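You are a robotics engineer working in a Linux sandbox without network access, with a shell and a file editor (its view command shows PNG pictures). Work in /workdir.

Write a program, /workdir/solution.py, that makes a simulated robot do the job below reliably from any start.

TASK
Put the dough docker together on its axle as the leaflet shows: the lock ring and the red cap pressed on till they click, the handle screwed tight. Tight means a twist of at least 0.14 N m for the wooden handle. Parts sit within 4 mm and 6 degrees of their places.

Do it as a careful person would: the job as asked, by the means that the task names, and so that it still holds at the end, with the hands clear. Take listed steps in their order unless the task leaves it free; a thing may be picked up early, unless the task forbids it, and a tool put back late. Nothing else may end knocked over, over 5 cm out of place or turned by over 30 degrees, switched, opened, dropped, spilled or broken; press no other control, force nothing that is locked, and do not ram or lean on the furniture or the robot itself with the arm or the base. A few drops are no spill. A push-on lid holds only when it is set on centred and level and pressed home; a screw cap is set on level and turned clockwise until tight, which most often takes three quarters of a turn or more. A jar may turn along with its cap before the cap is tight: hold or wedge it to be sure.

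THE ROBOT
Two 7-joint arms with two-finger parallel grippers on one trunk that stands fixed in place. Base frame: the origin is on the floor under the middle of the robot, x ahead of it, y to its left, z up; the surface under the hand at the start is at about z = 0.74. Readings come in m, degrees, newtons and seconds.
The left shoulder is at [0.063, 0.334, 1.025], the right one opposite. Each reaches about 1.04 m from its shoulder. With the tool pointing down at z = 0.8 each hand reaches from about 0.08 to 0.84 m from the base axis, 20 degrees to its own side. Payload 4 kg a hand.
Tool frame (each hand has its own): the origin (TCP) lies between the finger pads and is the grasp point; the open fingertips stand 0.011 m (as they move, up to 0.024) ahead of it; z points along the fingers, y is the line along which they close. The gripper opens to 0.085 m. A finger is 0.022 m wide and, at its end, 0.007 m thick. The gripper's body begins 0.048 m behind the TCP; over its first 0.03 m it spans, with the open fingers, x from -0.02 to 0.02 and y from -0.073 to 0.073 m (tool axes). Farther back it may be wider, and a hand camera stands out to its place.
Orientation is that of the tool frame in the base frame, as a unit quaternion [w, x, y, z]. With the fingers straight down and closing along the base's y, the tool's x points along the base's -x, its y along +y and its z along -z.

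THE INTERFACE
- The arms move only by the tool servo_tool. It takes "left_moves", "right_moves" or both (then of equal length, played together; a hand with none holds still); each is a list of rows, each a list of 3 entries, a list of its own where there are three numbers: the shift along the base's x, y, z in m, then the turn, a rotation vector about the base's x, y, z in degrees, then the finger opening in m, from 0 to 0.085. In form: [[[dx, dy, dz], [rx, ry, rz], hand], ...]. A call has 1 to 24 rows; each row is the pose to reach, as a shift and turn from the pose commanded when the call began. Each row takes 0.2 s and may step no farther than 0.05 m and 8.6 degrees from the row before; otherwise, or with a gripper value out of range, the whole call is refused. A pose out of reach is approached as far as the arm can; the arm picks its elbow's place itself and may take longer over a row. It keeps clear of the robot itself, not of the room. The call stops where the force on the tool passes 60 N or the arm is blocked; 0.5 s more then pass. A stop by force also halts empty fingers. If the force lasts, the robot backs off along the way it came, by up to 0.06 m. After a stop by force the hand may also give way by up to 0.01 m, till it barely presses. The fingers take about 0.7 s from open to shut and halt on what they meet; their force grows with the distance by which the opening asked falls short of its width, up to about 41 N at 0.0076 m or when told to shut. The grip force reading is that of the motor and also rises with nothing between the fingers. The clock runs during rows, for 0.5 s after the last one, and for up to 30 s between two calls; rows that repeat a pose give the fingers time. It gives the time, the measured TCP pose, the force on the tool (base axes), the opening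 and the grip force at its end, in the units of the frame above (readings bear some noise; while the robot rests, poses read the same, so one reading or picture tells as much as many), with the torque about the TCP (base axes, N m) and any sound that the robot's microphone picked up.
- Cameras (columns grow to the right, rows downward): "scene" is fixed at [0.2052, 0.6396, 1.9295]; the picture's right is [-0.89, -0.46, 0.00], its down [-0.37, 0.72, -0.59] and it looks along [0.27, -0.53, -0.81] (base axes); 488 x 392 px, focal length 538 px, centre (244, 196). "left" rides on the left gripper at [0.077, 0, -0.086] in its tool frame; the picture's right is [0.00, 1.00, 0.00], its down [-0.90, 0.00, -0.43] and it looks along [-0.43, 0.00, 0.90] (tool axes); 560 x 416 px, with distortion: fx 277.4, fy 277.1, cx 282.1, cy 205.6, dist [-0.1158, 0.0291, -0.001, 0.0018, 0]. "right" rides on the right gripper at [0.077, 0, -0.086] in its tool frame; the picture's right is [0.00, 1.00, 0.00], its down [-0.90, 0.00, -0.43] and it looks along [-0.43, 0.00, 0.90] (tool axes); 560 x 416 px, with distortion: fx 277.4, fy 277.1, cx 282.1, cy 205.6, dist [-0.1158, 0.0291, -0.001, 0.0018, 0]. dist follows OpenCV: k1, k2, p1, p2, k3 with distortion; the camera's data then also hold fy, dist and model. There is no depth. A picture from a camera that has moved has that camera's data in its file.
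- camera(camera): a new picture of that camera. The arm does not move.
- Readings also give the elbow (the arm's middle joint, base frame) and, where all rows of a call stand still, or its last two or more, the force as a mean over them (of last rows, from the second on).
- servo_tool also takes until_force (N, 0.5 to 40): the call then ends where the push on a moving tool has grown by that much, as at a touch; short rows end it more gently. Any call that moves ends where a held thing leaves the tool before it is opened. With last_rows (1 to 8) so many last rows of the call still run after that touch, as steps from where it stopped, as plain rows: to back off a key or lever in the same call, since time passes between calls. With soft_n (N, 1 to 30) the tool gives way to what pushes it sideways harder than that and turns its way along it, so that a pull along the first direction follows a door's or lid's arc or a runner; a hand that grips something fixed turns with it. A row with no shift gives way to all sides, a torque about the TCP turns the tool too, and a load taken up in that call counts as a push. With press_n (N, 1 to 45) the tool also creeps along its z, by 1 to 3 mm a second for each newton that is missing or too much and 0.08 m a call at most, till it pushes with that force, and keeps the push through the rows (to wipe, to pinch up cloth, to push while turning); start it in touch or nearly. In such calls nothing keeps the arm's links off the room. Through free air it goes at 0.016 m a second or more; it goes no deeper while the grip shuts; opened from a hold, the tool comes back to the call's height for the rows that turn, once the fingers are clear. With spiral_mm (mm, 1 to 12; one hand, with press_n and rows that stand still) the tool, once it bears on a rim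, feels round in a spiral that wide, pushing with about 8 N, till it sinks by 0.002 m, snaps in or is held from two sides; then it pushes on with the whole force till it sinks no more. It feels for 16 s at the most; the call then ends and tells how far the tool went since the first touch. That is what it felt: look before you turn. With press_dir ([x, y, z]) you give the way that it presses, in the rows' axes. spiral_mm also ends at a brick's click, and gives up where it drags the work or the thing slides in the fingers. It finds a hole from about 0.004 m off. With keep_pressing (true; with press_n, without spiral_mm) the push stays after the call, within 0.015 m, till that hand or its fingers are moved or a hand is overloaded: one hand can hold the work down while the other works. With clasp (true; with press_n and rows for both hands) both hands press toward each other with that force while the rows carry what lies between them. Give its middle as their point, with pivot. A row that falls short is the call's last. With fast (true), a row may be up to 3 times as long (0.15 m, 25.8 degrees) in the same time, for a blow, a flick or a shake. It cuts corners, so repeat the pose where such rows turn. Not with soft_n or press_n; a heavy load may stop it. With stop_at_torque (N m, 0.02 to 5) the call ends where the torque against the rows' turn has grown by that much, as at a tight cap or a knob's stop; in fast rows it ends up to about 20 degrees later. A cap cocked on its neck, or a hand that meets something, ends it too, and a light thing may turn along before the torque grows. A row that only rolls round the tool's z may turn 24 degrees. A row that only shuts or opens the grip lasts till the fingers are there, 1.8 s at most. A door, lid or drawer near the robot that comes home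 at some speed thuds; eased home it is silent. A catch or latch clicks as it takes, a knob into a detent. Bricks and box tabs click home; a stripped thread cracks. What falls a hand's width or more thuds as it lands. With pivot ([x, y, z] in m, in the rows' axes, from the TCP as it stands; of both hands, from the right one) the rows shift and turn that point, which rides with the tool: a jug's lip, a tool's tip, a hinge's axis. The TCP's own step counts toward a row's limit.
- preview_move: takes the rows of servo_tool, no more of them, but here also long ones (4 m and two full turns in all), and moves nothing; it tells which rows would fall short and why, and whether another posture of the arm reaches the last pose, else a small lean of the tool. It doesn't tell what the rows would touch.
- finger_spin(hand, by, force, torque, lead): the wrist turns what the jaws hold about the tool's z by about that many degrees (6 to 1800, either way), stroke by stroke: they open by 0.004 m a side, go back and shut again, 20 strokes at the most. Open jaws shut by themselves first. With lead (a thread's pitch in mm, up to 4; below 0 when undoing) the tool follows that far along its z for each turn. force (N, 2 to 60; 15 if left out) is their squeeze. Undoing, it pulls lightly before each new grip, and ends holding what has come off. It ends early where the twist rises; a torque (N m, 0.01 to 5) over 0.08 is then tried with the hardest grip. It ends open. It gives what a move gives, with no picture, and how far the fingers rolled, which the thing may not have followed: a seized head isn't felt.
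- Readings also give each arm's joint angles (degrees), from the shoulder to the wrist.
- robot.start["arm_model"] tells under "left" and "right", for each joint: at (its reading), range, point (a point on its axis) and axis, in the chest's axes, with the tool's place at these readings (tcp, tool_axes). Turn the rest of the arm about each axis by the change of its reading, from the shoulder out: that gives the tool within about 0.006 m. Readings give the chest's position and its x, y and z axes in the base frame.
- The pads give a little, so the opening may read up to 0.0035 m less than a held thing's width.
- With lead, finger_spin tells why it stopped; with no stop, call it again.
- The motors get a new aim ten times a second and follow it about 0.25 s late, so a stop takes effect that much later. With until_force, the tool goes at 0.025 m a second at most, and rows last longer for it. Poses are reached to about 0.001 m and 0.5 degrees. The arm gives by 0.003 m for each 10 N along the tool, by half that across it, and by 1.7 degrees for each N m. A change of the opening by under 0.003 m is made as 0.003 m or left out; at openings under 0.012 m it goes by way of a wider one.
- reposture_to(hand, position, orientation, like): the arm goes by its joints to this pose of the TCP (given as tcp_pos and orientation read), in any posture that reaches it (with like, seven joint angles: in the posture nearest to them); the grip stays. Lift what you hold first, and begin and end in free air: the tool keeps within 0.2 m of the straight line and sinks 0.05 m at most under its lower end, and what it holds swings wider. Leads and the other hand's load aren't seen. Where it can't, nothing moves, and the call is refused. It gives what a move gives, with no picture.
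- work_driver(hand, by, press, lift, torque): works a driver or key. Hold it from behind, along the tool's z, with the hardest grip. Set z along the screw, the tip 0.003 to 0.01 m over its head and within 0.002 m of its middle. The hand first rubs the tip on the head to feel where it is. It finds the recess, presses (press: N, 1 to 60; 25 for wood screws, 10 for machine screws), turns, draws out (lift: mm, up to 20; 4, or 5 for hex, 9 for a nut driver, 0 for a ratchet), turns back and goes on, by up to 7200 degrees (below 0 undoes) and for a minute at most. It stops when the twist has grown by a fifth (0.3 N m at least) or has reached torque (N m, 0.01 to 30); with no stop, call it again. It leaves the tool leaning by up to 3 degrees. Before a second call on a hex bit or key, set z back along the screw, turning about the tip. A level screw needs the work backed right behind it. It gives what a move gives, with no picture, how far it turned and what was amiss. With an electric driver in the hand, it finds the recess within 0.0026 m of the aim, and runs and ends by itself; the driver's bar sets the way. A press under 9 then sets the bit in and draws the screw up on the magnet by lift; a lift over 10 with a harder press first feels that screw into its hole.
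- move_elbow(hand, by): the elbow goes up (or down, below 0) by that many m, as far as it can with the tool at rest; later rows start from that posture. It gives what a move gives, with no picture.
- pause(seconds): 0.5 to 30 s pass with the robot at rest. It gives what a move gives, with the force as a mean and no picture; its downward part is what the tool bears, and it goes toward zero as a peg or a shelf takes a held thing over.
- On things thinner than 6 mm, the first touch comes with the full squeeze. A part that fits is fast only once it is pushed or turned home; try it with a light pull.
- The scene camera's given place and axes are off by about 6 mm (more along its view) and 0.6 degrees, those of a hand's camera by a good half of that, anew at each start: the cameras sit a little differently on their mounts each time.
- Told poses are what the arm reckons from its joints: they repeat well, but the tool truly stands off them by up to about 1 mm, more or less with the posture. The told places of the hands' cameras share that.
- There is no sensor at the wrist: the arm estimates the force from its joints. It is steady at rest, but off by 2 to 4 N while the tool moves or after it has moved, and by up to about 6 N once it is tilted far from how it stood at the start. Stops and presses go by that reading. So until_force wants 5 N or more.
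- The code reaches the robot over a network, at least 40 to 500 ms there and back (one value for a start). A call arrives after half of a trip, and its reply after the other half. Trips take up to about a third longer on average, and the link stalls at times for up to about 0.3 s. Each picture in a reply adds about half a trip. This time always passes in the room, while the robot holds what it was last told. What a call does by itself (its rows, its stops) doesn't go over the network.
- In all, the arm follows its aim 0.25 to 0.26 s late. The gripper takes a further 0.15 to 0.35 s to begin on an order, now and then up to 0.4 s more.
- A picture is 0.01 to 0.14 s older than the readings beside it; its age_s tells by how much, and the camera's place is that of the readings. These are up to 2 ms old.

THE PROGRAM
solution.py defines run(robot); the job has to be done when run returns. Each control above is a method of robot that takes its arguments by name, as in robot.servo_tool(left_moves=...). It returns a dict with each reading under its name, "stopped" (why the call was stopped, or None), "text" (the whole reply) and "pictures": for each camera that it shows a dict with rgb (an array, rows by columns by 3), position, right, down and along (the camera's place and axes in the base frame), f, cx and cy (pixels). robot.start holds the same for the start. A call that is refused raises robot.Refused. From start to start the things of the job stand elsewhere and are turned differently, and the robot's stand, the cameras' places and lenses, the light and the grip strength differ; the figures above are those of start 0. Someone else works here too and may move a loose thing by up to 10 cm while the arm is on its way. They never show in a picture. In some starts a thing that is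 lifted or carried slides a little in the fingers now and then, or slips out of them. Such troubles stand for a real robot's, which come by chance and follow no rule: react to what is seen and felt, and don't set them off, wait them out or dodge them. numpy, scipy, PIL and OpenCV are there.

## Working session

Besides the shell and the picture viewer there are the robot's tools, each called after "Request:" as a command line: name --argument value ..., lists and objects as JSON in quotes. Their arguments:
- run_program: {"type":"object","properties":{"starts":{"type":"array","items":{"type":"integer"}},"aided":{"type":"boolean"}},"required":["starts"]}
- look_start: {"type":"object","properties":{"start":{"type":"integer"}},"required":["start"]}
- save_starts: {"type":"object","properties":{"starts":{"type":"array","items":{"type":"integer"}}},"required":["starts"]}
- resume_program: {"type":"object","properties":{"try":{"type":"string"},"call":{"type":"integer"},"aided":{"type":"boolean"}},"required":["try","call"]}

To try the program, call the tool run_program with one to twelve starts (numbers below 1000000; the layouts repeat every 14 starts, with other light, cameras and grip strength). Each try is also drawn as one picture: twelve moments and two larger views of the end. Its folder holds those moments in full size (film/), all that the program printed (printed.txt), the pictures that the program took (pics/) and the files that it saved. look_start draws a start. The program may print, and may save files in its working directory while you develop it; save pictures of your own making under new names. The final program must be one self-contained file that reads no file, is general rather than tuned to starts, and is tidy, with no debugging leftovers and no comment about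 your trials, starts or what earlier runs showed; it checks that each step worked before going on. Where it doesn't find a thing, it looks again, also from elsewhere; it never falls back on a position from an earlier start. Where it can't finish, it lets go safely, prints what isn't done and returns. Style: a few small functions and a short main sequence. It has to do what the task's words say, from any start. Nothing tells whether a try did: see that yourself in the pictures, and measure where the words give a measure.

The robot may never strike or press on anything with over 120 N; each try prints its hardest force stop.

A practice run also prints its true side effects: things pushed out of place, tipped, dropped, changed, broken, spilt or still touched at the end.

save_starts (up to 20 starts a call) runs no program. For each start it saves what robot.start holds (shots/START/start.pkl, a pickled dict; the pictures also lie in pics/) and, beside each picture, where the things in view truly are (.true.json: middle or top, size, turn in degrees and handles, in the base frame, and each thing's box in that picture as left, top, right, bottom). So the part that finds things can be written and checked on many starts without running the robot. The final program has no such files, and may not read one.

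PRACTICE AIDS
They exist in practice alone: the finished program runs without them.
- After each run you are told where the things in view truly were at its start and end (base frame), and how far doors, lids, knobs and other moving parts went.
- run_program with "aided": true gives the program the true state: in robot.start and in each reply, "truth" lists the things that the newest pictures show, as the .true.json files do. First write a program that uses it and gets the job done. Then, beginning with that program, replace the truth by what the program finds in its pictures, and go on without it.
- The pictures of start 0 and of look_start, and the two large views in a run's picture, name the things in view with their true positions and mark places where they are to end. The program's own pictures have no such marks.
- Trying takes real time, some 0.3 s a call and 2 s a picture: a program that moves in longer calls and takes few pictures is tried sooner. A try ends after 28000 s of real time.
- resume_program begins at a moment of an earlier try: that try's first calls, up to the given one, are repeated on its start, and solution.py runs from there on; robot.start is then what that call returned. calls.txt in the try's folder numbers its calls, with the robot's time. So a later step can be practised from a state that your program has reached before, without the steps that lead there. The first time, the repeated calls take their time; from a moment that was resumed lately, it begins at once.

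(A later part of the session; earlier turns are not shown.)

```bash
cd /workdir && ls && wc -l src/*.py && cat src/h_mount.py
```

```text
build.py
cal.pkl
collect.py
dev.py
found.pkl
handpic.py
hooks.py
kin.py
lg.sh
lib0.py
lib1.py
mont.py
o1.txt
o2.txt
ov.py
pics
runs
shots
solution.py
src
src_v1
src_v2
start0
sub.py
t1.py
t10.py
t11.py
t12.py
t13.py
t14.py
t2.py
t3.py
t4.py
t5.py
t5b.py
t6.py
t7.py
t8.py
t9.py
tab.py
tb.py
tw.py
tz.py
up.py
v
x0.py
x1.py
x2.py
x3.py
x4.py
x5.py
x6.py
x7.py
  134 src/a_geometry.py
   97 src/b_shapes.py
  120 src/c_fit.py
  276 src/d_find.py
  121 src/e_arm.py
  170 src/f_plan.py
  342 src/g_job.py
  197 src/h_mount.py
   42 src/i_main.py
 1499 total
# ---------------------------------------------------------------- mounting

SQUARE_HOLED = ('wheel', 'spacer', 'lock ring')
ON_AXLE = (0.0003, 0.0003, 0.003, 0.02, 0.02, 10)
LOWEST_Z = 0.895  # any lower, and the axle would meet the palm of a hand that holds a ring
# Where a part is offered, try by try: ahead of and beside the measured place (mm).
OFFERS = ((0, 0), (1, 0), (-1, 0), (0, 0.9), (0, -0.9), (2, 0), (-2, 0))
HARDEST_PRESS = 52  # N
TIGHT = 0.35  # N m; the 0.14 that is asked, and room for the reading's error


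def entry(kind):
    """The height at which a part begins to go on."""
    return STUD_Z if kind == 'cap' else POST_Z if kind in SQUARE_HOLED else TIP_Z


def over_axle(place, grasp, room):
    """The tool pose that holds a part over the axle with some room under it, and its square in line."""
    at = np.r_[place.axle[:2, 3], max(TIP_Z, entry(grasp.kind)) + room + grasp.shape.height / 2]
    tool = holding_upright(grasp.arm, grasp.in_hand, at, 0)
    askew = wrap(bearing(place.axle[:, 0]) - bearing((tool @ grasp.in_hand)[:, 0]), 90)
    return holding_upright(grasp.arm, grasp.in_hand, at, askew if grasp.kind in SQUARE_HOLED else 0)


def see_held(view, grasp, pose, play=0.003):
    """The held part's pose as the picture shows it; its height may differ from the given one by about `play`."""
    view.unmask()  # the fingers hide nothing of what lies between them
    if grasp.kind in SQUARE_HOLED:
        return settle([view], grasp.kind, pose, (0.003, 0.003, play, 0.02, 0.02, 10), 0.003).pose
    for _ in range(2):
        pose = fit([view], grasp.shape, pose, (0.003, 0.003, play, 0.02, 0.02, 0.02))
    return pose


def see_target(place, view, kind, seat):
    """The pose of what a part goes onto: the handle, the bare length of the core, or the axle's tip."""
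    shape = SHAPES['handle' if kind == 'cap' else 'tip']
    if kind in SQUARE_HOLED:
        shape = Shape('dark', (square(16), None, (seat - POST_Z) / MM, 0))
        view.hide(column(place.axle, circle(0.007), POST_Z, TIP_Z))
    expected = frame(place.axle[:3, :3], (*place.axle[:2, 3], entry(kind) - shape.points[:, 2].max()))
    guesses = [nudged(expected, (x, y, 0), yaw * UP) for x, y in itertools.product((0, -0.003, 0.003), repeat=2)
               for yaw in ((0,) if shape is SHAPES['tip'] else range(0, 90, 15))]
    guesses.sort(key=lambda pose: -support([view], shape, pose, 0.002))
    pose = max((fit([view], shape, guess, LEVEL) for guess in [expected] + guesses[:4]),
               key=lambda pose: support([view], shape, pose))
    log('sight', pose[:2, 3].round(4), ((pose - expected)[:2, 3] * 1000).round(1), round(wrap(turn_between(expected, pose)[2], 90), 1), round(support([view], shape, pose), 2))  #D
    if support([view], shape, pose) < 0.4:
        raise Setback('the top of the axle is not to be seen')
    return pose


def sight(place, grasp, seat):
    """Holds a part just short of the axle, and measures it and what it goes onto in one picture."""
    arm, tool = grasp.arm, over_axle(place, grasp, 0.015)
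    place.go(arm, nudged(tool, -(grasp.shape.radius + 0.024) * heading(attitude(tool)[0])))
    view = arm.look()
    slid = (grasp.pose - see_held(view, grasp, grasp.pose))[2, 3] - grasp.seems_lower
    held = see_held(view, grasp, nudged(grasp.pose, -slid * UP) if slid > 0.002 else grasp.pose, play=1e-5)
    log('held', grasp.kind, f'ref {grasp.seems_lower * 1000:.1f} slid {slid * 1000:.1f}', (turn(-attitude(tool)[0] * UP) @ (held - grasp.pose)[:3, 3] * 1000).round(1), round(wrap(turn_between(grasp.pose, held)[2], 90), 1), round(support([view], grasp.shape, held), 2), off_truth(grasp.kind, held))  #D
    grasp.in_hand = np.linalg.inv(arm.pose) @ held
    view.mask_hand()
    view.hide(carry(held, grasp.shape.points))
    keep(view, 'sight', [(grasp.kind, held)], axle=place.axle, seat=seat)  #D
    place.axle = see_target(place, view, grasp.kind, seat)


def thread(place, grasp, seat):
    """Lowers a held part till it is past the point where it could catch; False if the fingers lost it."""
    arm, top, enough = grasp.arm, entry(grasp.kind), 0.003 if grasp.kind in FASTENINGS else 0.006
    grasp.seems_lower = (grasp.pose - see_held(arm.look(), grasp, grasp.pose))[2, 3]
    keep(View(DEV['last']['pictures'][arm.name], arm), 'grip', [(grasp.kind, grasp.pose)])  #D
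    for offer in OFFERS:
        sight(place, grasp, seat)
        above = over_axle(place, grasp, 0.012)
        above = nudged(above, turn(attitude(above)[0] * UP) @ (*offer, 0) * MM)
        if arm.move(above) and arm.lower(grasp.bottom - top - 0.005):
            arm.lower(0.009 + enough, step=0.002)
        say(arm, f'  offer {offer} depth {(top - grasp.bottom) * 1000:.1f} off {((grasp.pose - place.axle)[:2, 3] * 1000).round(1)}')  #D
        if grasp.lost or grasp.bottom < top - enough:
            return not grasp.lost
        if grasp.kind == 'handle':  # should its thread have caught, it would lift the axle
            arm.follow(around(place, nudged(arm.aim, 0.002 * UP), 20))
        arm.rise(above[2, 3] - arm.aim[2, 3])
    raise Setback(f'the {grasp.kind} would not go on')


def around(place, tool, degrees):
    """Poses that lead a tool round the axle; clockwise it also bears down a little, as a thread wants."""
    axis, shares = place.axle[:3, 3], np.linspace(0, degrees, 2 + int(abs(degrees) / 6))[1:]
    return [upright(axis + 0.008 * by / 360 * UP, by) @ frame(at=-axis) @ tool for by in shares]


def let_go(place, grasp, seat):
    """Lowers a threaded part as far as the hand can, and lets it slide to its seat."""
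    arm = grasp.arm
    if not grasp.lost:
        arm.lower(max(0, grasp.bottom - (seat if grasp.kind == 'core' else max(seat, LOWEST_Z))))
        say(arm, f'  low {grasp.bottom:.4f}')  #D
        if grasp.kind == 'handle':  # its thread is started, so that it stands
            arm.follow(around(place, nudged(arm.aim, -0.003 * UP), -45), stop_at_torque=TIGHT)
            say(arm, f'  started {grasp.bottom:.4f}')  #D
    arm.held = None
    arm.grip(grasp.width + 0.014)


def find_on_axle(place, arm, kind, seat):
    """The part as it is seen on the axle, at its seat or hanging above it; None if it isn't seen."""
    outward, top, shape = bearing(place.axle[:3, 3] - arm.shoulder), entry(kind), SHAPES[kind]
    at, views = np.r_[place.axle[:2, 3], max(TIP_Z, seat + shape.height) + 0.025], []
    for azimuth in outward + np.array([0, 35, -35]):
        place.go(arm, frame(tool_axes(azimuth, 35), at - 0.085 * heading(azimuth)))
        views.append(arm.look())
        if kind in SQUARE_HOLED:
            views[-1].hide(column(place.axle, square(0.017), seat + shape.height, TIP_Z))
        found = [settle(views, kind, upright((*at[:2], z + shape.height / 2)), ON_AXLE, 0.003)
                 for z in np.arange(seat, top + 0.006, 0.01)]
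        thing = max(found, key=lambda thing: thing.quality * (thing.bottom > seat - 0.006)
                    + 0.1 * (abs(thing.bottom - seat) < 0.008))
        log('inspect', kind, round((thing.bottom - seat) * 1000, 1), round(thing.quality, 2), ((thing.pose - place.axle)[:2, 3] * 1000).round(1), 'others', [(round((t.bottom - seat) * 1000), round(float(t.quality), 2)) for t in found if abs(t.bottom - thing.bottom) > 0.004 and t.quality > 0.3], off_truth(kind, thing.pose))  #D
        keep(views[-1], 'after', [(kind, thing.pose)])  #D
        if thing.quality > 0.45 and thing.bottom > seat - 0.006 and apart(thing.pose, place.axle) < 0.01:
            return thing
    return None


def mount(place, kind, seat):
    """Fetches a part, puts it on the axle, and looks whether it has come down to its seat."""
    grasp = fetch(place, kind)
    for arm in place.arms:
        arm.clicked = False
    threaded = thread(place, grasp, seat)
    let_go(place, grasp, seat)
    seated = Thing(kind, upright((*place.axle[:2, 3], seat + grasp.shape.height / 2), bearing(grasp.pose[:, 0])))
    place.stack.append(seated)
    seen = insist(place, find_on_axle, grasp.arm, kind, seat)
    place.stack.pop()
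    if seen is None:
        insist(place, Workplace.look_everywhere)
        if not (threaded and place.lacks(kind)):
            raise Setback(f'the {kind} fell beside the axle')
    elif seen.bottom > seat + 0.009:
        seen.sure = True
        place.loose.append(seen)
        raise Setback(f'the {kind} hangs above its seat')
    place.stack.append(seated)
    if kind in TALL:
        place.axle = seated.pose


def press(place, kind):
    """Presses the topmost part down with the fingertips, till it clicks."""
    if any(arm.clicked for arm in place.arms):
        return
    top = np.r_[place.axle[:2, 3], place.stack[-1].top]
    arm, (opening, spot) = place.nearest_arm(top), (0.025, -0.010) if kind == 'lock ring' else (0.0, -0.002)
    tilted = [tool_axes(bearing(top - arm.shoulder), tilt) for tilt in range(8, 30, 3)]
    tools = [frame(axes, top - axes @ (spot, 0, fingertip(opening)) + 0.03 * UP) for axes in tilted]
    above, arm.opening = next(filter(arm.reaches, tools), tools[-1]), opening
    place.go(arm, above)
    arm.lower(0.03)
    say(arm, f'  touch {(arm.pose[2, 3] - above[2, 3] + 0.03) * 1000:.1f}')  #D
    for _ in range(20):
        if not arm.clicked and arm.force[2] < HARDEST_PRESS and arm.pose[2, 3] > above[2, 3] - 0.036:
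            arm.rise(-0.004)
            say(arm, f'  press {(arm.pose[2, 3] - above[2, 3] + 0.03) * 1000:.1f}')  #D
    arm.move(above)
    if not arm.clicked:
        raise Setback(f'the {kind} did not click')


def screw(place, kind):
    """Turns the handle clockwise, a quarter turn a stroke, till it is tight."""
    arm, handle = place.nearest_arm(place.axle[:3, 3]), place.stack[-1]
    seen = find_on_axle(place, arm, kind, handle.bottom) or handle
    place.axle, outward = seen.pose, bearing(place.axle[:3, 3] - arm.shoulder)
    axes = tool_axes(outward + 45, BEST_TILT)
    start = frame(axes, carry(seen.pose, 0.01 * UP) - axes @ (0, 0, fingertip(WIDTHS[kind]) - 0.01))
    stroke = [start] + around(place, start, -90)
    arm.opening = 0.046
    place.go(arm, around(place, start, wrap(bearing(seen.pose[:, 0]) - outward, 90) - 45)[-1])
    for _ in range(45):
        if turn_between(arm.aim, stroke[-1])[2] > -10:
            arm.follow(stroke[::-1])
        arm.grip(WIDTHS[kind] - 0.003)  # a light grip slips before the thread could strip
        width = arm.gap
        if not arm.follow([pose for pose in stroke if turn_between(arm.aim, pose)[2] < -1], stop_at_torque=0.3):
            arm.follow(around(place, arm.aim, -4))
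        loaded, prised = arm.moment[2], arm.gap > width + 0.0005
        arm.grip(0.046)
        log('twist', round(loaded - arm.moment[2], 2), width, prised, round(arm.twist, 1))  #D
        if prised and loaded - arm.moment[2] > TIGHT:
            handle.pose = place.axle = upright(handle.pose[:3, 3], attitude(arm.pose)[0])
            return
    raise Setback('the handle does not get tight')
```

```bash
cd /workdir && cat src/a_geometry.py src/b_shapes.py src/c_fit.py
```

```text
"""Puts the dough docker together on its axle, in the order of its leaflet.

Poses are 4x4 matrices in the base frame, lengths are in m, angles in degrees.
A part's frame lies in its middle, with z along its bore, upward when it is mounted.
"""
import contextlib
import functools
import itertools

import cv2
import numpy as np
from scipy.optimize import least_squares
from scipy.spatial.transform import Rotation

MM = 0.001
UP = np.array([0.0, 0.0, 1.0])


# ---------------------------------------------------------------- geometry

def frame(axes=np.eye(3), at=(0, 0, 0)):
    pose = np.eye(4)
    pose[:3, :3], pose[:3, 3] = axes, at
    return pose


def turn(degrees):
    return Rotation.from_rotvec(degrees, degrees=True).as_matrix()


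def turn_between(start, end):
    """The rotation vector, in base axes, that takes one pose's axes to another's."""
    return Rotation.from_matrix(end[:3, :3] @ start[:3, :3].T).as_rotvec(degrees=True)


def nudged(pose, shift=(0, 0, 0), rotation=(0, 0, 0)):
    return frame(turn(rotation) @ pose[:3, :3], pose[:3, 3] + shift)


def upright(at, yaw=0.0):
    return frame(turn(yaw * UP), at)


def carry(pose, points):
    return np.asarray(points) @ pose[:3, :3].T + pose[:3, 3]


def unit(vectors):
    return vectors / (np.linalg.norm(vectors, axis=-1, keepdims=True) + 1e-12)


def heading(azimuth):
    return np.array([np.cos(np.radians(azimuth)), np.sin(np.radians(azimuth)), 0.0])


def bearing(vector):
    return np.degrees(np.arctan2(vector[1], vector[0]))


def wrap(angle, period=360):
    return (angle + period / 2) % period - period / 2


def lean(pose):
    """The angle between a pose's z and the vertical."""
    return np.degrees(np.arccos(np.clip(pose[2, 2], -1, 1)))


def apart(a, b):
    """The level distance between two poses."""
    return np.linalg.norm(a[:2, 3] - b[:2, 3])


def tool_axes(azimuth, tilt, roll=0.0):
    """Fingers down and tilted toward the azimuth, with the camera on that side."""
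    return Rotation.from_euler('ZYX', (azimuth, -tilt, roll + 180), degrees=True).as_matrix()


def attitude(tool):
    """The azimuth, tilt and roll of a tool pose."""
    azimuth, pitch, roll = Rotation.from_matrix(tool[:3, :3]).as_euler('ZYX', degrees=True)
    return azimuth, -pitch, wrap(roll - 180)


def between(start, end, step, angle=8):
    """Evenly spaced poses that lead from one pose to another, each a row's step from the last."""
    shift, rotation = end[:3, 3] - start[:3, 3], turn_between(start, end)
    count = 1 + int(max(np.linalg.norm(shift) / step, np.linalg.norm(rotation) / angle))
    return [nudged(start, shift * share, rotation * share) for share in np.arange(1, count + 1) / count]


def through(poses, step, angle=8):
    return [pose for start, end in zip(poses, poses[1:]) for pose in between(start, end, step, angle)]


# ---------------------------------------------------------------- the hand

def fingertip(gap):
    """How far the fingertips stand ahead of the TCP at this opening."""
    return np.sqrt(0.057 ** 2 - (gap / 2 - 0.005) ** 2) - 0.0325


def hand_boxes(gap):
    """Boxes (low corner, high corner) in the tool frame: eight of the fingers, then the rest."""
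    half, tip, linkage = gap / 2, fingertip(gap), 0.063 + 0.12 * gap
    finger = [((-0.011, half, tip - 0.038), (0.011, half + 0.007, tip)),
              ((-0.008, half, tip - 0.045), (0.008, half + 0.012, tip - 0.006)),
              ((-0.020, half, -0.090), (0.020, half + 0.014, tip - 0.039)),
              ((-0.014, half, -0.090), (0.014, half + 0.032, tip - 0.045))]
    other = [((x0, -y1, z0), (x1, -y0, z1)) for (x0, y0, z0), (x1, y1, z1) in finger]
    return np.array(finger + other + [
        ((-0.020, -0.040, -0.100), (0.020, 0.040, -0.048)),
        ((-0.010, -linkage, -0.090), (0.010, linkage, -0.060)),
        ((-0.038, -0.024, -0.340), (0.038, 0.024, -0.100)),
        ((-0.024, -0.038, -0.340), (0.024, 0.038, -0.100)),
        ((-0.055, -0.016, -0.120), (-0.028, 0.016, -0.082)),
        ((0.040, -0.016, -0.122), (0.100, 0.016, -0.082)),
        ((0.035, -0.047, -0.170), (0.084, 0.047, -0.138))])


def box_points(box, spacing):
    """A grid of points on the faces of a box."""
    sides = [np.linspace(a, b, 2 + int((b - a) / spacing)) for a, b in zip(*box)]
    grid = np.stack(np.meshgrid(*sides), -1).reshape(-1, 3)
    return grid[((grid == box[0]) | (grid == box[1])).any(1)]


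@functools.lru_cache
def hand_points(*gaps):
    """Points on the fingers at these openings, and on the rest of the hand."""
    fingers = [box_points(box, 0.006) for gap in gaps for box in hand_boxes(gap)[:8]]
    return np.vstack(fingers), np.vstack([box_points(box, 0.012) for box in hand_boxes(max(gaps))[8:]])


# ---------------------------------------------------------------- the parts

def polar(radii, angles):
    return np.stack([radii * np.cos(np.radians(angles)), radii * np.sin(np.radians(angles))], -1)


def circle(width):
    return polar(width / 2, np.arange(0, 360, 10))


def square(width, rounding=0.0):
    corners = np.repeat(np.arange(45, 360, 90), 4 if rounding else 1)
    arcs = corners + np.tile([-45, -15, 15, 45] if rounding else [0], 4)
    return polar((width / 2 - rounding) * np.sqrt(2), corners) + polar(rounding, arcs)


def star(width, root):
    angles = (np.arange(0, 360, 30)[:, None] + [-10.5, -1.8, 1.8, 10.5]).ravel()
    return polar(np.tile([root, width, width, root], 12) / 2, angles)


def polygon_edges(polygon, outward, low, high):
    """Points along a prism's edges: place, direction, and the normals of the two faces there."""
    sides = np.roll(polygon, -1, 0) - polygon
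    along = np.c_[unit(sides), np.zeros(len(sides))]
    normals = outward * np.cross(along, UP)
    for i, (corner, side) in enumerate(zip(polygon, sides)):
        count = max(1, round(np.linalg.norm(side) / 1.5))
        for share, (z, face) in itertools.product((np.arange(count) + 0.5) / count, ((low, -UP), (high, UP))):
            yield np.r_[corner + share * side, z], along[i], normals[i], face
        if outward > 0 and np.cross(along[i - 1], along[i])[2] > 0:
            for z in np.arange(low + 1, high, 2.0):
                yield np.r_[corner, z], UP, normals[i - 1], normals[i]


def radius_table(polygon):
    """A polygon's distance from its middle, for each degree from -180 on."""
    if polygon is None:
        return np.zeros(361)
    rim = np.linspace(polygon, np.roll(polygon, -1, 0), 60, endpoint=False).reshape(-1, 2)
    return np.interp(np.arange(-180, 181), bearing(rim.T), np.hypot(*rim.T), period=360)


class Shape:
    """A stack of prisms, each (outline, bore, low, high) in mm, and the colour it is told by."""

    def __init__(self, colour, *prisms, by_face=False):
        self.colour, self.by_face = colour, by_face
        edges = [edge for outline, bore, low, high in prisms
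                 for polygon, outward in ((outline, 1), (bore, -1)) if polygon is not None
                 for edge in polygon_edges(polygon, outward, low, high)]
        self.points, self.along, self.side, self.face = np.array(edges).transpose(1, 0, 2)
        self.points = self.points * MM
        self.solids = [(radius_table(outline) * MM, radius_table(bore) * MM, low * MM, high * MM)
                       for outline, bore, low, high in prisms]
        self.radius = np.hypot(*self.points.T[:2]).max()
        self.height = np.ptp(self.points[:, 2])

    def contains(self, points):
        x, y, z = np.moveaxis(points, -1, 0)
        radius, angle = np.hypot(x, y), np.rint(bearing((x, y)) + 180).astype(int)
        return np.any([(z > low) & (z < high) & (radius < outer[angle]) & (radius >= inner[angle])
                       for outer, inner, low, high in self.solids], 0)

    def edges_from(self, eye):
        """The points of the silhouette (or, from afar, of the nearer rim), their direction and their outward way."""
        sight = unit(eye - self.points)
        side_seen, face_seen = (sight * self.side).sum(1) > 0, (sight * self.face).sum(1) > 0
        if self.by_face and np.linalg.norm(eye) > 0.16:
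            keep = face_seen & (self.face[:, 2] != 0)
            return self.points[keep], self.along[keep], self.side[keep]
        keep = np.flatnonzero(side_seen != face_seen)
        outward = unit(self.side + self.face)[keep]
        steps = np.geomspace(0.001, self.height + 2 * self.radius, 16)
        rays = (self.points[keep] + 0.0002 * outward)[:, None] + sight[keep, None] * np.r_[steps, -steps][:, None]
        free = ~self.contains(rays).any(1)
        return self.points[keep[free]], self.along[keep[free]], outward[free]


SHAPES = {
    'collar': Shape('brass', (circle(19.6), None, -3.7, 3.7)),
    'core': Shape('dark', (circle(31.6), None, -52.5, -47.5), (square(16), None, -47.5, 52.5)),
    'wheel': Shape('white', (star(55.6, 34), square(17), -5, 5), by_face=True),
    'spacer': Shape('red', (circle(31.6), square(17), -5, 5)),
    'lock ring': Shape('dark', (circle(38.4), square(17), -4.5, 4.5)),
    'handle': Shape('wood', (square(20, 4), None, -38.5, -37), (square(24, 4), None, -37, 29),
                    (square(20, 4), None, 29, 31.5), (circle(9.5), None, 31.5, 38.5)),
    'cap': Shape('red', (circle(22), None, -8.5, 3.5), (circle(17), None, 3.5, 6.5), (circle(9), None, 6.5, 8.5)),
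    'stub': Shape('wood', (square(24, 4), None, -22, 0)),
    'tip': Shape('steel', (circle(7.6), None, -1, 0)),
}
NEEDED = {'collar': 2, 'core': 1, 'wheel': 5, 'spacer': 4, 'lock ring': 1, 'handle': 1, 'cap': 1}
WIDTHS = {'collar': 0.020, 'core': 0.016, 'wheel': 0.056, 'spacer': 0.032, 'lock ring': 0.039,
          'handle': 0.024, 'cap': 0.022}
TALL = ('core', 'handle')


# ---------------------------------------------------------------- fitting shapes to pictures

# How the logarithms of red, green and blue change from the wood around to a thing of each colour.
COLOURS = {'red': (1.0, -1.4, 0.4), 'brass': (-0.5, 1.4, -0.9), 'white': (-0.3, 0.0, 0.9),
           'dark': (-1.6, 0.0, 1.1), 'wood': (1.8, 0.0, -1.8), 'steel': (-1.3, 0.0, 1.8)}
BY_HUE = ['wood']  # too glossy for their edges to show in brightness


def sample(image, pixels):
    return cv2.remap(image, pixels.astype(np.float32), None, cv2.INTER_LINEAR, borderMode=cv2.BORDER_REPLICATE)


class View:
    """A picture of a hand's camera, and the part of it that the hand itself doesn't hide."""

    def __init__(self, picture, arm):
        self.arm, self.lens, self.tool, self.gap = arm, picture, arm.pose, arm.gap
        self.rgb = cv2.GaussianBlur(picture['rgb'].astype(np.float32), (0, 0), 0.6)
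        axes = np.transpose([picture['right'], picture['down'], picture['along']])
        self.told = frame(Rotation.from_matrix(axes).as_matrix(), picture['position'])
        self.mask_hand()

    @property
    def pose(self):
        return self.told @ self.arm.mount_error

    def unmask(self):
        self.clear = np.pad(np.ones(np.subtract(self.rgb.shape[:2], 6), np.uint8), 3)

    def mask_hand(self):
        self.unmask()
        for box in hand_boxes(self.gap)[:9]:
            self.hide(carry(self.tool, np.maximum(box_points(box, 0.01), (-1, -1, -0.06))))

    def hide(self, points):
        """Leaves out the part of the picture that a body with these points covers."""
        hull = cv2.convexHull(np.rint(self.project(points)).astype(np.int32))
        cv2.fillConvexPoly(self.clear, hull, 0)
        cv2.polylines(self.clear, [hull], True, 0, 4)

    def project(self, points):
        pose, lens = self.pose, self.lens
        local = (points - pose[:3, 3]) @ pose[:3, :3]
        x, y = np.moveaxis(np.clip(local[..., :2] / np.maximum(local[..., 2:], 1e-3), -2, 2), -1, 0)
        k1, k2, p1, p2, k3 = lens['dist']
        r2 = x * x + y * y
        gain = 1 + r2 * (k1 + r2 * (k2 + r2 * k3))
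        return np.stack([lens['cx'] + lens['f'] * (x * gain + 2 * p1 * x * y + p2 * (r2 + 2 * x * x)),
                         lens['cy'] + lens['fy'] * (y * gain + 2 * p2 * x * y + p1 * (r2 + 2 * y * y))], -1)

    def shows(self, pixels):
        columns, rows = np.moveaxis(np.clip(pixels, 0, np.array(self.clear.shape[::-1]) - 1).astype(int), -1, 0)
        return self.clear[rows, columns] > 0

    def pixels_per_metre(self, point):
        return self.lens['f'] / max((point - self.pose[:3, 3]) @ self.pose[:3, 2], 0.02)


def match_edges(view, shape, pose, reach):
    """Looks up to `reach` pixels to both sides of the shape's edges for an edge of its colour.

    Gives the edge points, how their pixels cross the edge as they move, how far off the
    found edges lie (pixels) and how clear they are (0 to 1)."""
    points, along, outward = shape.edges_from(carry(np.linalg.inv(pose), view.pose[:3, 3]))
    points, along, outward = carry(pose, points), along @ pose[:3, :3].T, outward @ pose[:3, :3].T
    pixels = view.project(points)
    seen = view.shows(pixels)
    if not seen.any():
        return np.zeros((0, 3)), np.zeros((0, 3)), np.zeros(0), np.zeros(0)
    points, along, outward, pixels = points[seen], along[seen], outward[seen], pixels[seen]
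    motion = (view.project(points[:, None] + 1e-4 * np.eye(3)) - pixels[:, None]) / 1e-4
    normal = unit(np.einsum('ni,nij->nj', along, motion))[:, ::-1] * (1, -1)
    normal *= np.sign(np.einsum('ni,nij,nj->n', outward, motion, normal))[:, None]
    steps = np.arange(-np.ceil(2 * reach) - 4, np.ceil(2 * reach) + 5) / 2
    profile = sample(view.rgb, pixels[:, None] + steps[:, None] * normal[:, None])
    tint = np.log(profile + 12) @ COLOURS[shape.colour]
    contrast = np.maximum(tint[:, :-6] - tint[:, 6:], 0)
    clarity = np.minimum(contrast / 0.3, 1)[:, 1:-1]
    slope = np.linalg.norm(profile[:, 2:] - profile[:, :-2], axis=2)[:, 2:-2]
    if shape.colour in BY_HUE:
        slope = contrast
    before, here, after = slope[:, :-2], slope[:, 1:-1], slope[:, 2:]
    merit = (here >= np.maximum(before, after)) * np.sqrt(here) * clarity * np.exp(-(steps[4:-4] / reach) ** 2)
    best = np.arange(len(points)), merit.argmax(1)
    finer = 0.25 * (after - before)[best] / np.maximum((2 * here - before - after)[best], 1e-3)
    offset = steps[4:-4][best[1]] + np.clip(finer, -0.25, 0.25)
    return points, np.einsum('nij,nj->ni', motion, normal), offset, clarity[best] * (merit[best] > 0)


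def edge_terms(view, shape, pose, slack):
    """Weighted equations for the shift and turn of a shape that is off by about `slack`."""
    scale = view.pixels_per_metre(pose[:3, 3])
    reach = max(1.5, slack * scale)
    points, crossing, offset, clarity = match_edges(view, shape, pose, reach)
    weight = np.sqrt(clarity / (1 + (offset / (0.4 * reach)) ** 2) * min(1, 0.0015 * scale / 3))
    terms = np.c_[crossing, np.cross(points - pose[:3, 3], crossing) * np.pi / 180]
    return terms * weight[:, None], offset * weight


def fit(views, shape, pose, freedom, slack=0.003):
    """The pose that best fits the pictures; `freedom` is how far it may shift along and turn about x, y and z."""
    guess, stiffness = pose, np.diag(np.power(freedom, -2.0))
    for share in (1, 1, 0.6, 0.6, 0.3, 0.3, 0, 0):
        terms, offsets = map(np.concatenate, zip(*(edge_terms(v, shape, pose, slack * share) for v in views)))
        moved = np.r_[pose[:3, 3] - guess[:3, 3], turn_between(guess, pose)]
        step = np.linalg.solve(terms.T @ terms + stiffness, terms.T @ offsets - stiffness @ moved)
        pose = nudged(pose, step[:3], step[3:])
    return pose


def support(views, shape, pose, slack=0.0):
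    """The share of the shape's edges that the pictures show where the pose puts them."""
    found = []
    for view in views:
        near = max(2.0 if shape.colour in BY_HUE else 1.3, slack * view.pixels_per_metre(pose[:3, 3]))
        _, _, offset, clarity = match_edges(view, shape, pose, 1.5 * near)
        found.extend(clarity * np.exp(-(offset / near) ** 2))
    return sum(found) / max(len(found), 20)
```

```bash
cd /workdir && cat src/d_find.py src/e_arm.py
```

```text
# ---------------------------------------------------------------- the bench

TABLE_Z, BOARD_Z, BLOCK_Z, STUB_Z, TIP_Z = 0.740, 0.752, 0.803, 0.827, 0.961
POST_Z, STUD_Z = 0.940, 1.026  # the tops of the mounted core and handle
# The leaflet's order, and the height at which each part's lower face ends.
STEPS = [('collar', STUB_Z), ('core', 0.835), ('wheel', 0.840), ('spacer', 0.850), ('wheel', 0.860),
         ('spacer', 0.870), ('wheel', 0.880), ('spacer', 0.890), ('wheel', 0.900), ('spacer', 0.910),
         ('wheel', 0.920), ('lock ring', 0.931), ('collar', POST_Z), ('handle', 0.949), ('cap', 1.019)]
CORNER, EXTENT, CELL = np.array([0.0, -0.85]), np.array([1.1, 1.7]), 0.002
GRID = CORNER + np.moveaxis(np.mgrid[:EXTENT[0]:CELL, :EXTENT[1]:CELL], 0, -1)
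# The table, the board and what is fixed to it, around the axle.
TABLE = np.array([(-0.42, -0.57), (0.30, -0.57), (0.30, 0.57), (-0.42, 0.57)])
BOARD = np.array([(-0.180, -0.399), (0.140, -0.399), (0.140, 0.399), (-0.180, 0.399)])
PEGS = ((0.070, -0.120), (-0.012, -0.120))
LEAFLET_FOOT, LEAFLET_HALF, LEAFLET_SLOPE = 0.141, 0.211, 1.96


class Relief:
    """How high things stand at each place, in cells of a millimetre."""

    def __init__(self, heights=None):
        self.heights = np.full(np.rint(EXTENT / MM).astype(int), TABLE_Z, np.float32) if heights is None else heights

    def add(self, points, top=None):
        """Raises the hull of the points to their highest one, or to `top`."""
        cells = np.rint((points[:, :2] - CORNER) / MM).astype(np.int32)
        inside = cv2.fillConvexPoly(np.zeros(self.heights.shape, np.uint8), cv2.convexHull(cells[:, ::-1].copy()), 1)
        np.maximum(self.heights, top or points[:, 2].max(), out=self.heights, where=inside > 0)

    def grown(self, margin):
        """The relief with every outline widened by the margin."""
        kernel = cv2.getStructuringElement(cv2.MORPH_ELLIPSE, (5, 5))
        return Relief(cv2.dilate(self.heights, kernel, iterations=round(margin / MM / 2)))

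    def headroom(self, points):
        """How far the lowest of the points stays above what is under it."""
        cells = np.clip(np.rint((points[..., :2] - CORNER) / MM).astype(int), 0, np.array(self.heights.shape) - 1)
        return (points[..., 2] - self.heights[cells[..., 0], cells[..., 1]]).min(-1)


def laid_out(board, outline):
    return carry(board, np.c_[outline, np.zeros(len(outline))])


def column(pose, outline, low, high):
    """The corners of an upright prism around a pose."""
    return np.array([(x, y, z) for x, y, _ in laid_out(pose, outline) for z in (low, high)])


def beyond(board, rectangle, at):
    """How far a place lies outside the far, left, near and right side of a rectangle."""
    local = (at - board[:2, 3]) @ board[:2, :2]
    return np.concatenate([local - rectangle[2], rectangle[0] - local], -1)


def bench_relief(board):
    """The table, the board, its block and pegs, the leaflet, and the room beyond the table."""
    relief = Relief()
    relief.add(laid_out(board, BOARD), BOARD_Z)
    relief.add(laid_out(board, square(0.066)), BLOCK_Z)
    relief.add(laid_out(board, square(0.026)), STUB_Z)
    for peg in PEGS:
        relief.add(laid_out(board, circle(0.008) + peg), BOARD_Z + 0.02)
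    for behind in np.arange(0, 0.16, 0.004):
        strip = [(LEAFLET_FOOT + x, y) for x in (behind, 0.2) for y in (-LEAFLET_HALF, LEAFLET_HALF)]
        relief.add(laid_out(board, strip), BOARD_Z + behind * LEAFLET_SLOPE)
    return relief


# ---------------------------------------------------------------- finding things

LEVEL = (0.01, 0.01, 0.0001, 0.01, 0.01, 20)
FREE = (0.01, 0.01, 0.005, 15, 15, 15)


class Thing:
    def __init__(self, kind, pose, quality=0.0):
        self.kind, self.pose, self.quality, self.shape = kind, pose, quality, SHAPES[kind]
        self.level = abs(wrap(lean(pose), 90 if kind in TALL else 180)) < 2
        self.sure = self.level and quality > 0.6

    @property
    def points(self):
        return carry(self.pose, self.shape.points)

    @property
    def bottom(self):
        return self.points[:, 2].min()

    @property
    def top(self):
        return self.points[:, 2].max()

    def overlaps(self, other):
        hulls = [cv2.convexHull(thing.points[:, :2].astype(np.float32) / MM) for thing in (self, other)]
        return cv2.intersectConvexConvex(*hulls)[0] > 0.4 * min(map(cv2.contourArea, hulls))


def colour_maps(views, z):
    """How strongly each cell of the level plane at z shows each colour, as a mean over the pictures."""
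    sums, count = dict.fromkeys(COLOURS, np.zeros(GRID.shape[:2])), 0.2
    for view in views:
        pixels = view.project(np.dstack([GRID, np.full(GRID.shape[:2], z)]))
        seen = view.shows(pixels)
        logs = np.log(sample(view.rgb, pixels) + 12)
        logs[~seen] = np.median(logs[seen], 0) if seen.any() else 3
        around = cv2.medianBlur((80 * (logs - 2.45)).astype(np.uint8), 51) / 80 + 2.456
        maps = {colour: (logs - around) @ weights for colour, weights in COLOURS.items()}
        maps['wood'] = maps['wood'] - np.maximum(maps['red'], 0) - 2 * np.maximum(maps['brass'] - 0.1, 0)
        sums, count = {c: sums[c] + seen * np.clip(maps[c], -0.2, 0.6) for c in maps}, count + seen
    return {colour: (total / count).astype(np.float32) for colour, total in sums.items()}


def likeness(strength, points):
    """How well the hull of the points, seen from above, matches a colour map around each cell."""
    hull = cv2.convexHull(np.rint(0.8 * points[:, 1::-1] / CELL + 40).astype(np.int32))
    inside = cv2.fillConvexPoly(np.zeros((81, 81), np.float32), hull, 1)
    rim = cv2.dilate(inside, np.ones((11, 11))) - cv2.dilate(inside, np.ones((3, 3)))
    return cv2.filter2D(strength, -1, cv2.GaussianBlur(inside / inside.sum() - rim / rim.sum(), (0, 0), 1.5))


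def peaks(score, least):
    """The cells where a score is highest within 2 cm, the best first."""
    cells = np.argwhere((score >= cv2.dilate(score, np.ones((19, 19)))) & (score > least))
    return sorted(map(tuple, cells), key=lambda cell: -score[cell])


def views_of(views, point, count=5):
    """The pictures that show a point from nearest by."""
    showing = [v for v in views if v.shows(v.project(point + 0.01 * np.r_[np.eye(3), -np.eye(3)])).all()]
    return sorted(showing, key=lambda view: np.linalg.norm(view.pose[:3, 3] - point))[:count]


def spin_to_fit(views, kind, pose):
    """The pose turned about its own z so that its square and its spikes match best."""
    if kind in ('collar', 'cap') or (kind in TALL and lean(pose) > 45):
        return pose
    turned = [pose @ upright((0, 0, 0), yaw) for yaw in np.arange(0, 90, 6 if kind == 'wheel' else 15)]
    return max(turned, key=lambda p: support(views, SHAPES[kind], p, 0.002))


def settle(views, kind, pose, freedom, slack=0.004):
    """The thing fitted near a rough pose whose turn about its own z isn't known."""
    for _ in range(2):
        pose = fit(views, SHAPES[kind], spin_to_fit(views[:3], kind, pose), freedom, slack)
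    return Thing(kind, pose, np.mean(sorted(support([view], SHAPES[kind], pose) for view in views)[-3:]))


def tipped(tilt, azimuth):
    return turn(azimuth * UP) @ turn([0, tilt, 0])


def resting(kind, axes, at, floor):
    return frame(axes, (*at, floor - (SHAPES[kind].points @ axes[2]).min()))


def likely_poses(kind, axes, at, board):
    """How a part may rest at a place: on the board or the table, or leaning on the board's edge."""
    out, radius = beyond(board, BOARD, at), SHAPES[kind].radius
    poses = [resting(kind, axes, at, BOARD_Z if out.max() < 0.004 else TABLE_Z)]
    if lean(axes) > 45:
        return [poses[0] @ frame(turn([flip, 0, 0]), shift * UP) for flip in (0, 180) for shift in np.arange(-2, 3) * 0.008]
    if kind not in TALL and -0.004 < out.max() < radius:
        tilt = np.degrees(np.arctan2(BOARD_Z - TABLE_Z, radius))
        poses.append(resting(kind, tipped(tilt, bearing(board[:, 0]) + 90 * out.argmax()), at, TABLE_Z))
    return poses


def best_fit(views, kind, poses):
    """The best fit from the most promising of some rough poses."""
    poses = sorted(poses, key=lambda pose: -support(views[:3], SHAPES[kind], pose, 0.004))
    return max((settle(views, kind, pose, LEVEL if abs(wrap(lean(pose), 90)) < 0.1 else FREE) for pose in poses[:4]),
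               key=lambda thing: thing.quality + 0.05 * thing.level)


def identify(views, kind, axes, at, board):
    """The part of a kind that fits best at a place; a ring that fits poorly may be tipped up."""
    poses = likely_poses(kind, axes, at, board)
    thing = best_fit(views, kind, poses)
    if kind in TALL or thing.quality > 0.55:
        return thing
    floor = carry(poses[0], SHAPES[kind].points)[:, 2].min()
    other = best_fit(views, kind, [resting(kind, tipped(tilt, azimuth), at, floor)
                                   for tilt in (30, 60, 89, 120) for azimuth in range(0, 360, 30)])
    other.quality -= 0.15
    return other if other.quality > thing.quality else thing


def clearest(things):
    """The things by falling quality, without those that lie where a clearer one does."""
    chosen = []
    for thing in sorted(things, key=lambda thing: -thing.quality):
        if not any(thing.overlaps(other) for other in chosen):
            chosen.append(thing)
    return chosen


def search(views, board, kinds, around=None):
    """The loose parts of these kinds that the pictures show, the clearest first."""
    maps, found = colour_maps(views, BOARD_Z + 0.008), []
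    on_table = beyond(board, TABLE, GRID).max(-1) < 0
    on_table &= bench_relief(board).heights[::round(CELL / MM), ::round(CELL / MM)] < BOARD_Z + 0.03
    if around is not None:
        on_table &= np.linalg.norm(GRID - around[:2], axis=-1) < 0.14
    for kind in kinds:
        lying = [tipped(90, azimuth) for azimuth in range(0, 180, 15)]
        for ways in ([np.eye(3)], lying) if kind in TALL else ([np.eye(3)],):
            scores = np.array([likeness(maps[SHAPES[kind].colour], SHAPES[kind].points @ axes.T) for axes in ways])
            for cell in peaks(scores.max(0) * on_table, 0.08)[:NEEDED[kind] + 6]:
                near = views_of(views, np.r_[GRID[cell], BOARD_Z])
                if near:
                    found.append(identify(near, kind, ways[scores[:, cell[0], cell[1]].argmax()], GRID[cell], board))
    return clearest([thing for thing in found if thing.quality > 0.45])


def find_board(views, stack):
    """The board's frame: under the axle, with x toward the leaflet. None if the axle isn't seen."""
    marks = stack[::-1] + [Thing('stub', upright(STUB_Z * UP)), Thing('tip', upright(TIP_Z * UP))]
    widest, topmost = max(marks, key=lambda mark: mark.shape.radius), max(marks, key=lambda mark: mark.top)
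    strength, found = colour_maps(views, widest.top - 0.006)[widest.shape.colour], []
    for cell in peaks(likeness(strength, widest.shape.points), 0.03):
        near = views_of(views, np.r_[GRID[cell], widest.top])
        if len(near) > 2 and len(found) < 6:
            low = settle(near, widest.kind, upright((*GRID[cell], widest.pose[2, 3])), LEVEL)
            high = settle(near, topmost.kind, upright((*low.pose[:2, 3], topmost.pose[2, 3])), LEVEL, 0.003)
            found.append((low.quality * high.quality, *low.pose[:2, 3]))
    quality, x, y = max(found, default=(0, 0, 0))
    rim = np.linspace(BOARD, np.roll(BOARD, -1, 0), 40, endpoint=False)[3:-2]
    outward = 0.004 * np.array([(0, -1), (1, 0), (0, 1), (-1, 0)])

    def contrast(board):
        total = 0
        for view in views:
            pixels = np.array([view.project(laid_out(board, (rim + way).reshape(-1, 2))) for way in (-outward, outward)])
            inner, outer = np.log(sample(view.rgb, pixels) + 12) @ (-1, 0, 1)
            total += np.clip(inner - outer, -0.1, 0.1)[view.shows(pixels).all(0)].sum()
        return total

    yaws = np.arange(-40, 40, 0.25)
    scores = np.convolve([contrast(upright((x, y, BOARD_Z), yaw)) for yaw in yaws], np.hanning(9), 'same')
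    return upright((x, y, BOARD_Z), yaws[scores.argmax()]) if quality > 0.08 else None


def calibrate(views):
    """Finds how each camera really sits on its hand, from flat parts seen from many sides."""
    marks, sightings = [], []
    for view in views:
        maps = colour_maps([view], BOARD_Z + 0.008)
        for kind in ('wheel', 'spacer'):
            shape = SHAPES[kind]
            for cell in peaks(likeness(maps[shape.colour], shape.points), 0.15):
                thing = settle([view], kind, upright((*GRID[cell], BOARD_Z + shape.height / 2)), LEVEL)
                if thing.quality < 0.7:
                    continue
                at = thing.pose[:3, 3]
                same = [i for i, mark in enumerate(marks) if np.linalg.norm(mark - at) < 0.028]
                if not same:
                    marks.append(at)
                sightings.append((view, same[0] if same else len(marks) - 1, view.project(at)))
    arms = list({view.arm.name: view.arm for view in views}.values())
    marks, spread = np.reshape(marks, (-1, 3)), np.tile([0.005] * 3 + [0.5] * 3, len(arms))

    def misses(unknowns):
        errors, shifts = unknowns[:len(spread)], unknowns[len(spread):].reshape(-1, 2) * MM
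        for arm, error in zip(arms, (errors * spread).reshape(-1, 6)):
            arm.mount_error = frame(turn(error[3:]), error[:3])
        places = marks + np.c_[shifts, np.zeros(len(marks))]
        return np.r_[np.ravel([view.project(places[i]) - pixel for view, i, pixel in sightings]), 0.3 * errors]

    best = least_squares(misses, np.zeros(len(spread) + 2 * len(marks)), loss='soft_l1', f_scale=0.3)
    misses(best.x)
    log('calibrated', len(sightings), np.median(np.abs(misses(best.x))).round(2), (best.x[:len(spread)] * spread * np.tile([1000] * 3 + [1] * 3, len(arms))).round(1))  #D
    for view in views:
        view.mask_hand()


# ---------------------------------------------------------------- the arms

WIDEST = 0.085
WRIST = 0.3095  # from the TCP back to the wrist
TOUCH = 6  # N


class Setback(Exception):
    """Something went otherwise than planned; a new look and a new try may mend it."""


class GiveUp(Exception):
    """The job can't be finished."""


class Arm:
    """One arm: its readings, the pose it was last told (aim), and its moves."""

    def __init__(self, robot, name):
        self.robot, self.name, self.side = robot, name, 1 if name == 'left' else -1
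        self.shoulder = robot.start['chest position'] + np.array([0.06, 0.33 * self.side, 0])
        self.home = frame(tool_axes(19 * self.side, 4), (0.50, 0.48 * self.side, 1.08))
        self.mount_error, self.opening, self.held, self.clicked = np.eye(4), WIDEST, None, False
        self.read(robot.start)
        self.aim = self.pose

    def read(self, reply):
        w, x, y, z = reply[self.name + '_orientation']
        self.pose = frame(Rotation.from_quat([x, y, z, w]).as_matrix(), reply[self.name + '_tcp_pos'])
        self.gap, self.force, self.moment = (reply[f'{self.name}_{what}'] for what in ('finger_gap', 'force', 'moment'))
        self.clicked |= any(sound in str(reply.get('heard')) for sound in ('snap', 'click'))
        self.reply = reply

    def rows(self, poses):
        return {self.name + '_moves': [[(pose[:3, 3] - self.aim[:3, 3]).tolist(),
                                        turn_between(self.aim, pose).tolist(), float(self.opening)] for pose in poses]}

    def follow(self, path, **options):
        """Runs along the poses; False if it stopped or fell short."""
        path = through([self.aim] + path, 0.046)
        for first in range(0, len(path), 20):
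            poses = path[first:first + 20]
            self.read(self.robot.servo_tool(**self.rows(poses), **options))
            short = 'out of reach' in self.reply['text'] and self.distance_to(poses[-1]) > 0.002
            if "on the row's line" in self.reply['text']:
                self.aim = min(through([self.aim] + poses, 0.0003, 0.3), key=self.distance_to)
            else:
                self.aim = self.pose if short or 'now the measured' in self.reply['text'] else poses[-1]
            if short or self.reply['stopped']:
                return False
        return True

    def distance_to(self, pose):
        return np.linalg.norm(self.pose[:3] - pose[:3], axis=0) @ (0.02, 0.02, 0.02, 1)

    def move(self, goal, step=0.04, **options):
        return self.follow(between(self.aim, goal, step), **options)

    def rise(self, height, **options):
        return self.move(nudged(self.aim, height * UP), **options)

    def lower(self, depth, step=0.005):
        """Goes down till it touches something; False if it did."""
        return self.rise(-depth, step=step, until_force=TOUCH) and self.pose[2, 3] < self.aim[2, 3] + 0.003

    def grip(self, opening):
        self.opening = float(np.clip(opening, 0, WIDEST))
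        self.follow([self.aim])

    def look(self):
        return View(self.robot.camera(camera=self.name)['pictures'][self.name], self)

    def unfold(self):
        """Takes the elbow-up posture at its home, from which the whole table is in reach."""
        x, y, z, w = Rotation.from_matrix(self.home[:3, :3]).as_quat().tolist()
        self.read(self.robot.reposture_to(hand=self.name, position=self.home[:3, 3].tolist(),
                                          orientation=[w, x, y, z], like=[-19, 20, 0, 80, 0, 76, 0]))
        self.aim = self.home

    @property
    def twist(self):
        """How far the elbow has swung aside or the wrist has flipped; from 1 on, joints may run out."""
        angles = np.abs(self.reply[self.name + '_joint angles'])
        return max(angles[2] / 60, angles[4] / 90)

    def swivel(self, tool):
        """How far a tool pose is turned from pointing away from the shoulder."""
        return wrap(attitude(tool)[0] - bearing(tool[:3, 3] - self.shoulder))

    def reaches(self, tool):
        wrist = tool[:3, 3] - WRIST * tool[:3, 2]
        return 0.27 < np.linalg.norm(wrist - self.shoulder) < 0.728 and wrist[0] > 0.16

    def drawn_in(self, tool):
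        """The pose shifted toward the shoulder till it is in reach."""
        inward = unit((self.shoulder - tool[:3, 3]) * (1, 1, 0))
        return next(filter(self.reaches, (frame(tool[:3, :3], tool[:3, 3] + inward * by * MM) for by in range(0, 200, 3))), tool)

    def can_follow(self, poses):
        """Asks the robot itself whether its joints allow these poses, one after the other."""
        try:
            return 'would fall short' not in self.robot.preview_move(**self.rows(poses))['text']
        except self.robot.Refused:
            return False

    def swing(self, start, end):
        """Poses from one tool pose to another that turn the way the wrist can."""
        ends = [(*tool[:3, 3], bearing(tool[:3, 3] - self.shoulder) + self.swivel(tool), *attitude(tool)[1:])
                for tool in (start, end)]
        change = np.subtract(ends[1], ends[0])
        count = 1 + int(max(np.linalg.norm(change[:3]) / 0.04, np.abs(change[3:]).sum() / 7.5))
        return [self.drawn_in(frame(tool_axes(*at[3:]), at[:3])) for at in np.linspace(*ends, count + 1)[1:-1]] + [end]

    def climb(self, tool, height):
        """Up from a tool pose to a height: straight while in reach, then drawn in toward the shoulder."""
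        poses = [tool]
        while poses[-1][2, 3] < height - 1e-6:
            poses.append(self.drawn_in(nudged(poses[-1], min(0.02, height - poses[-1][2, 3]) * UP)))
        return poses
```

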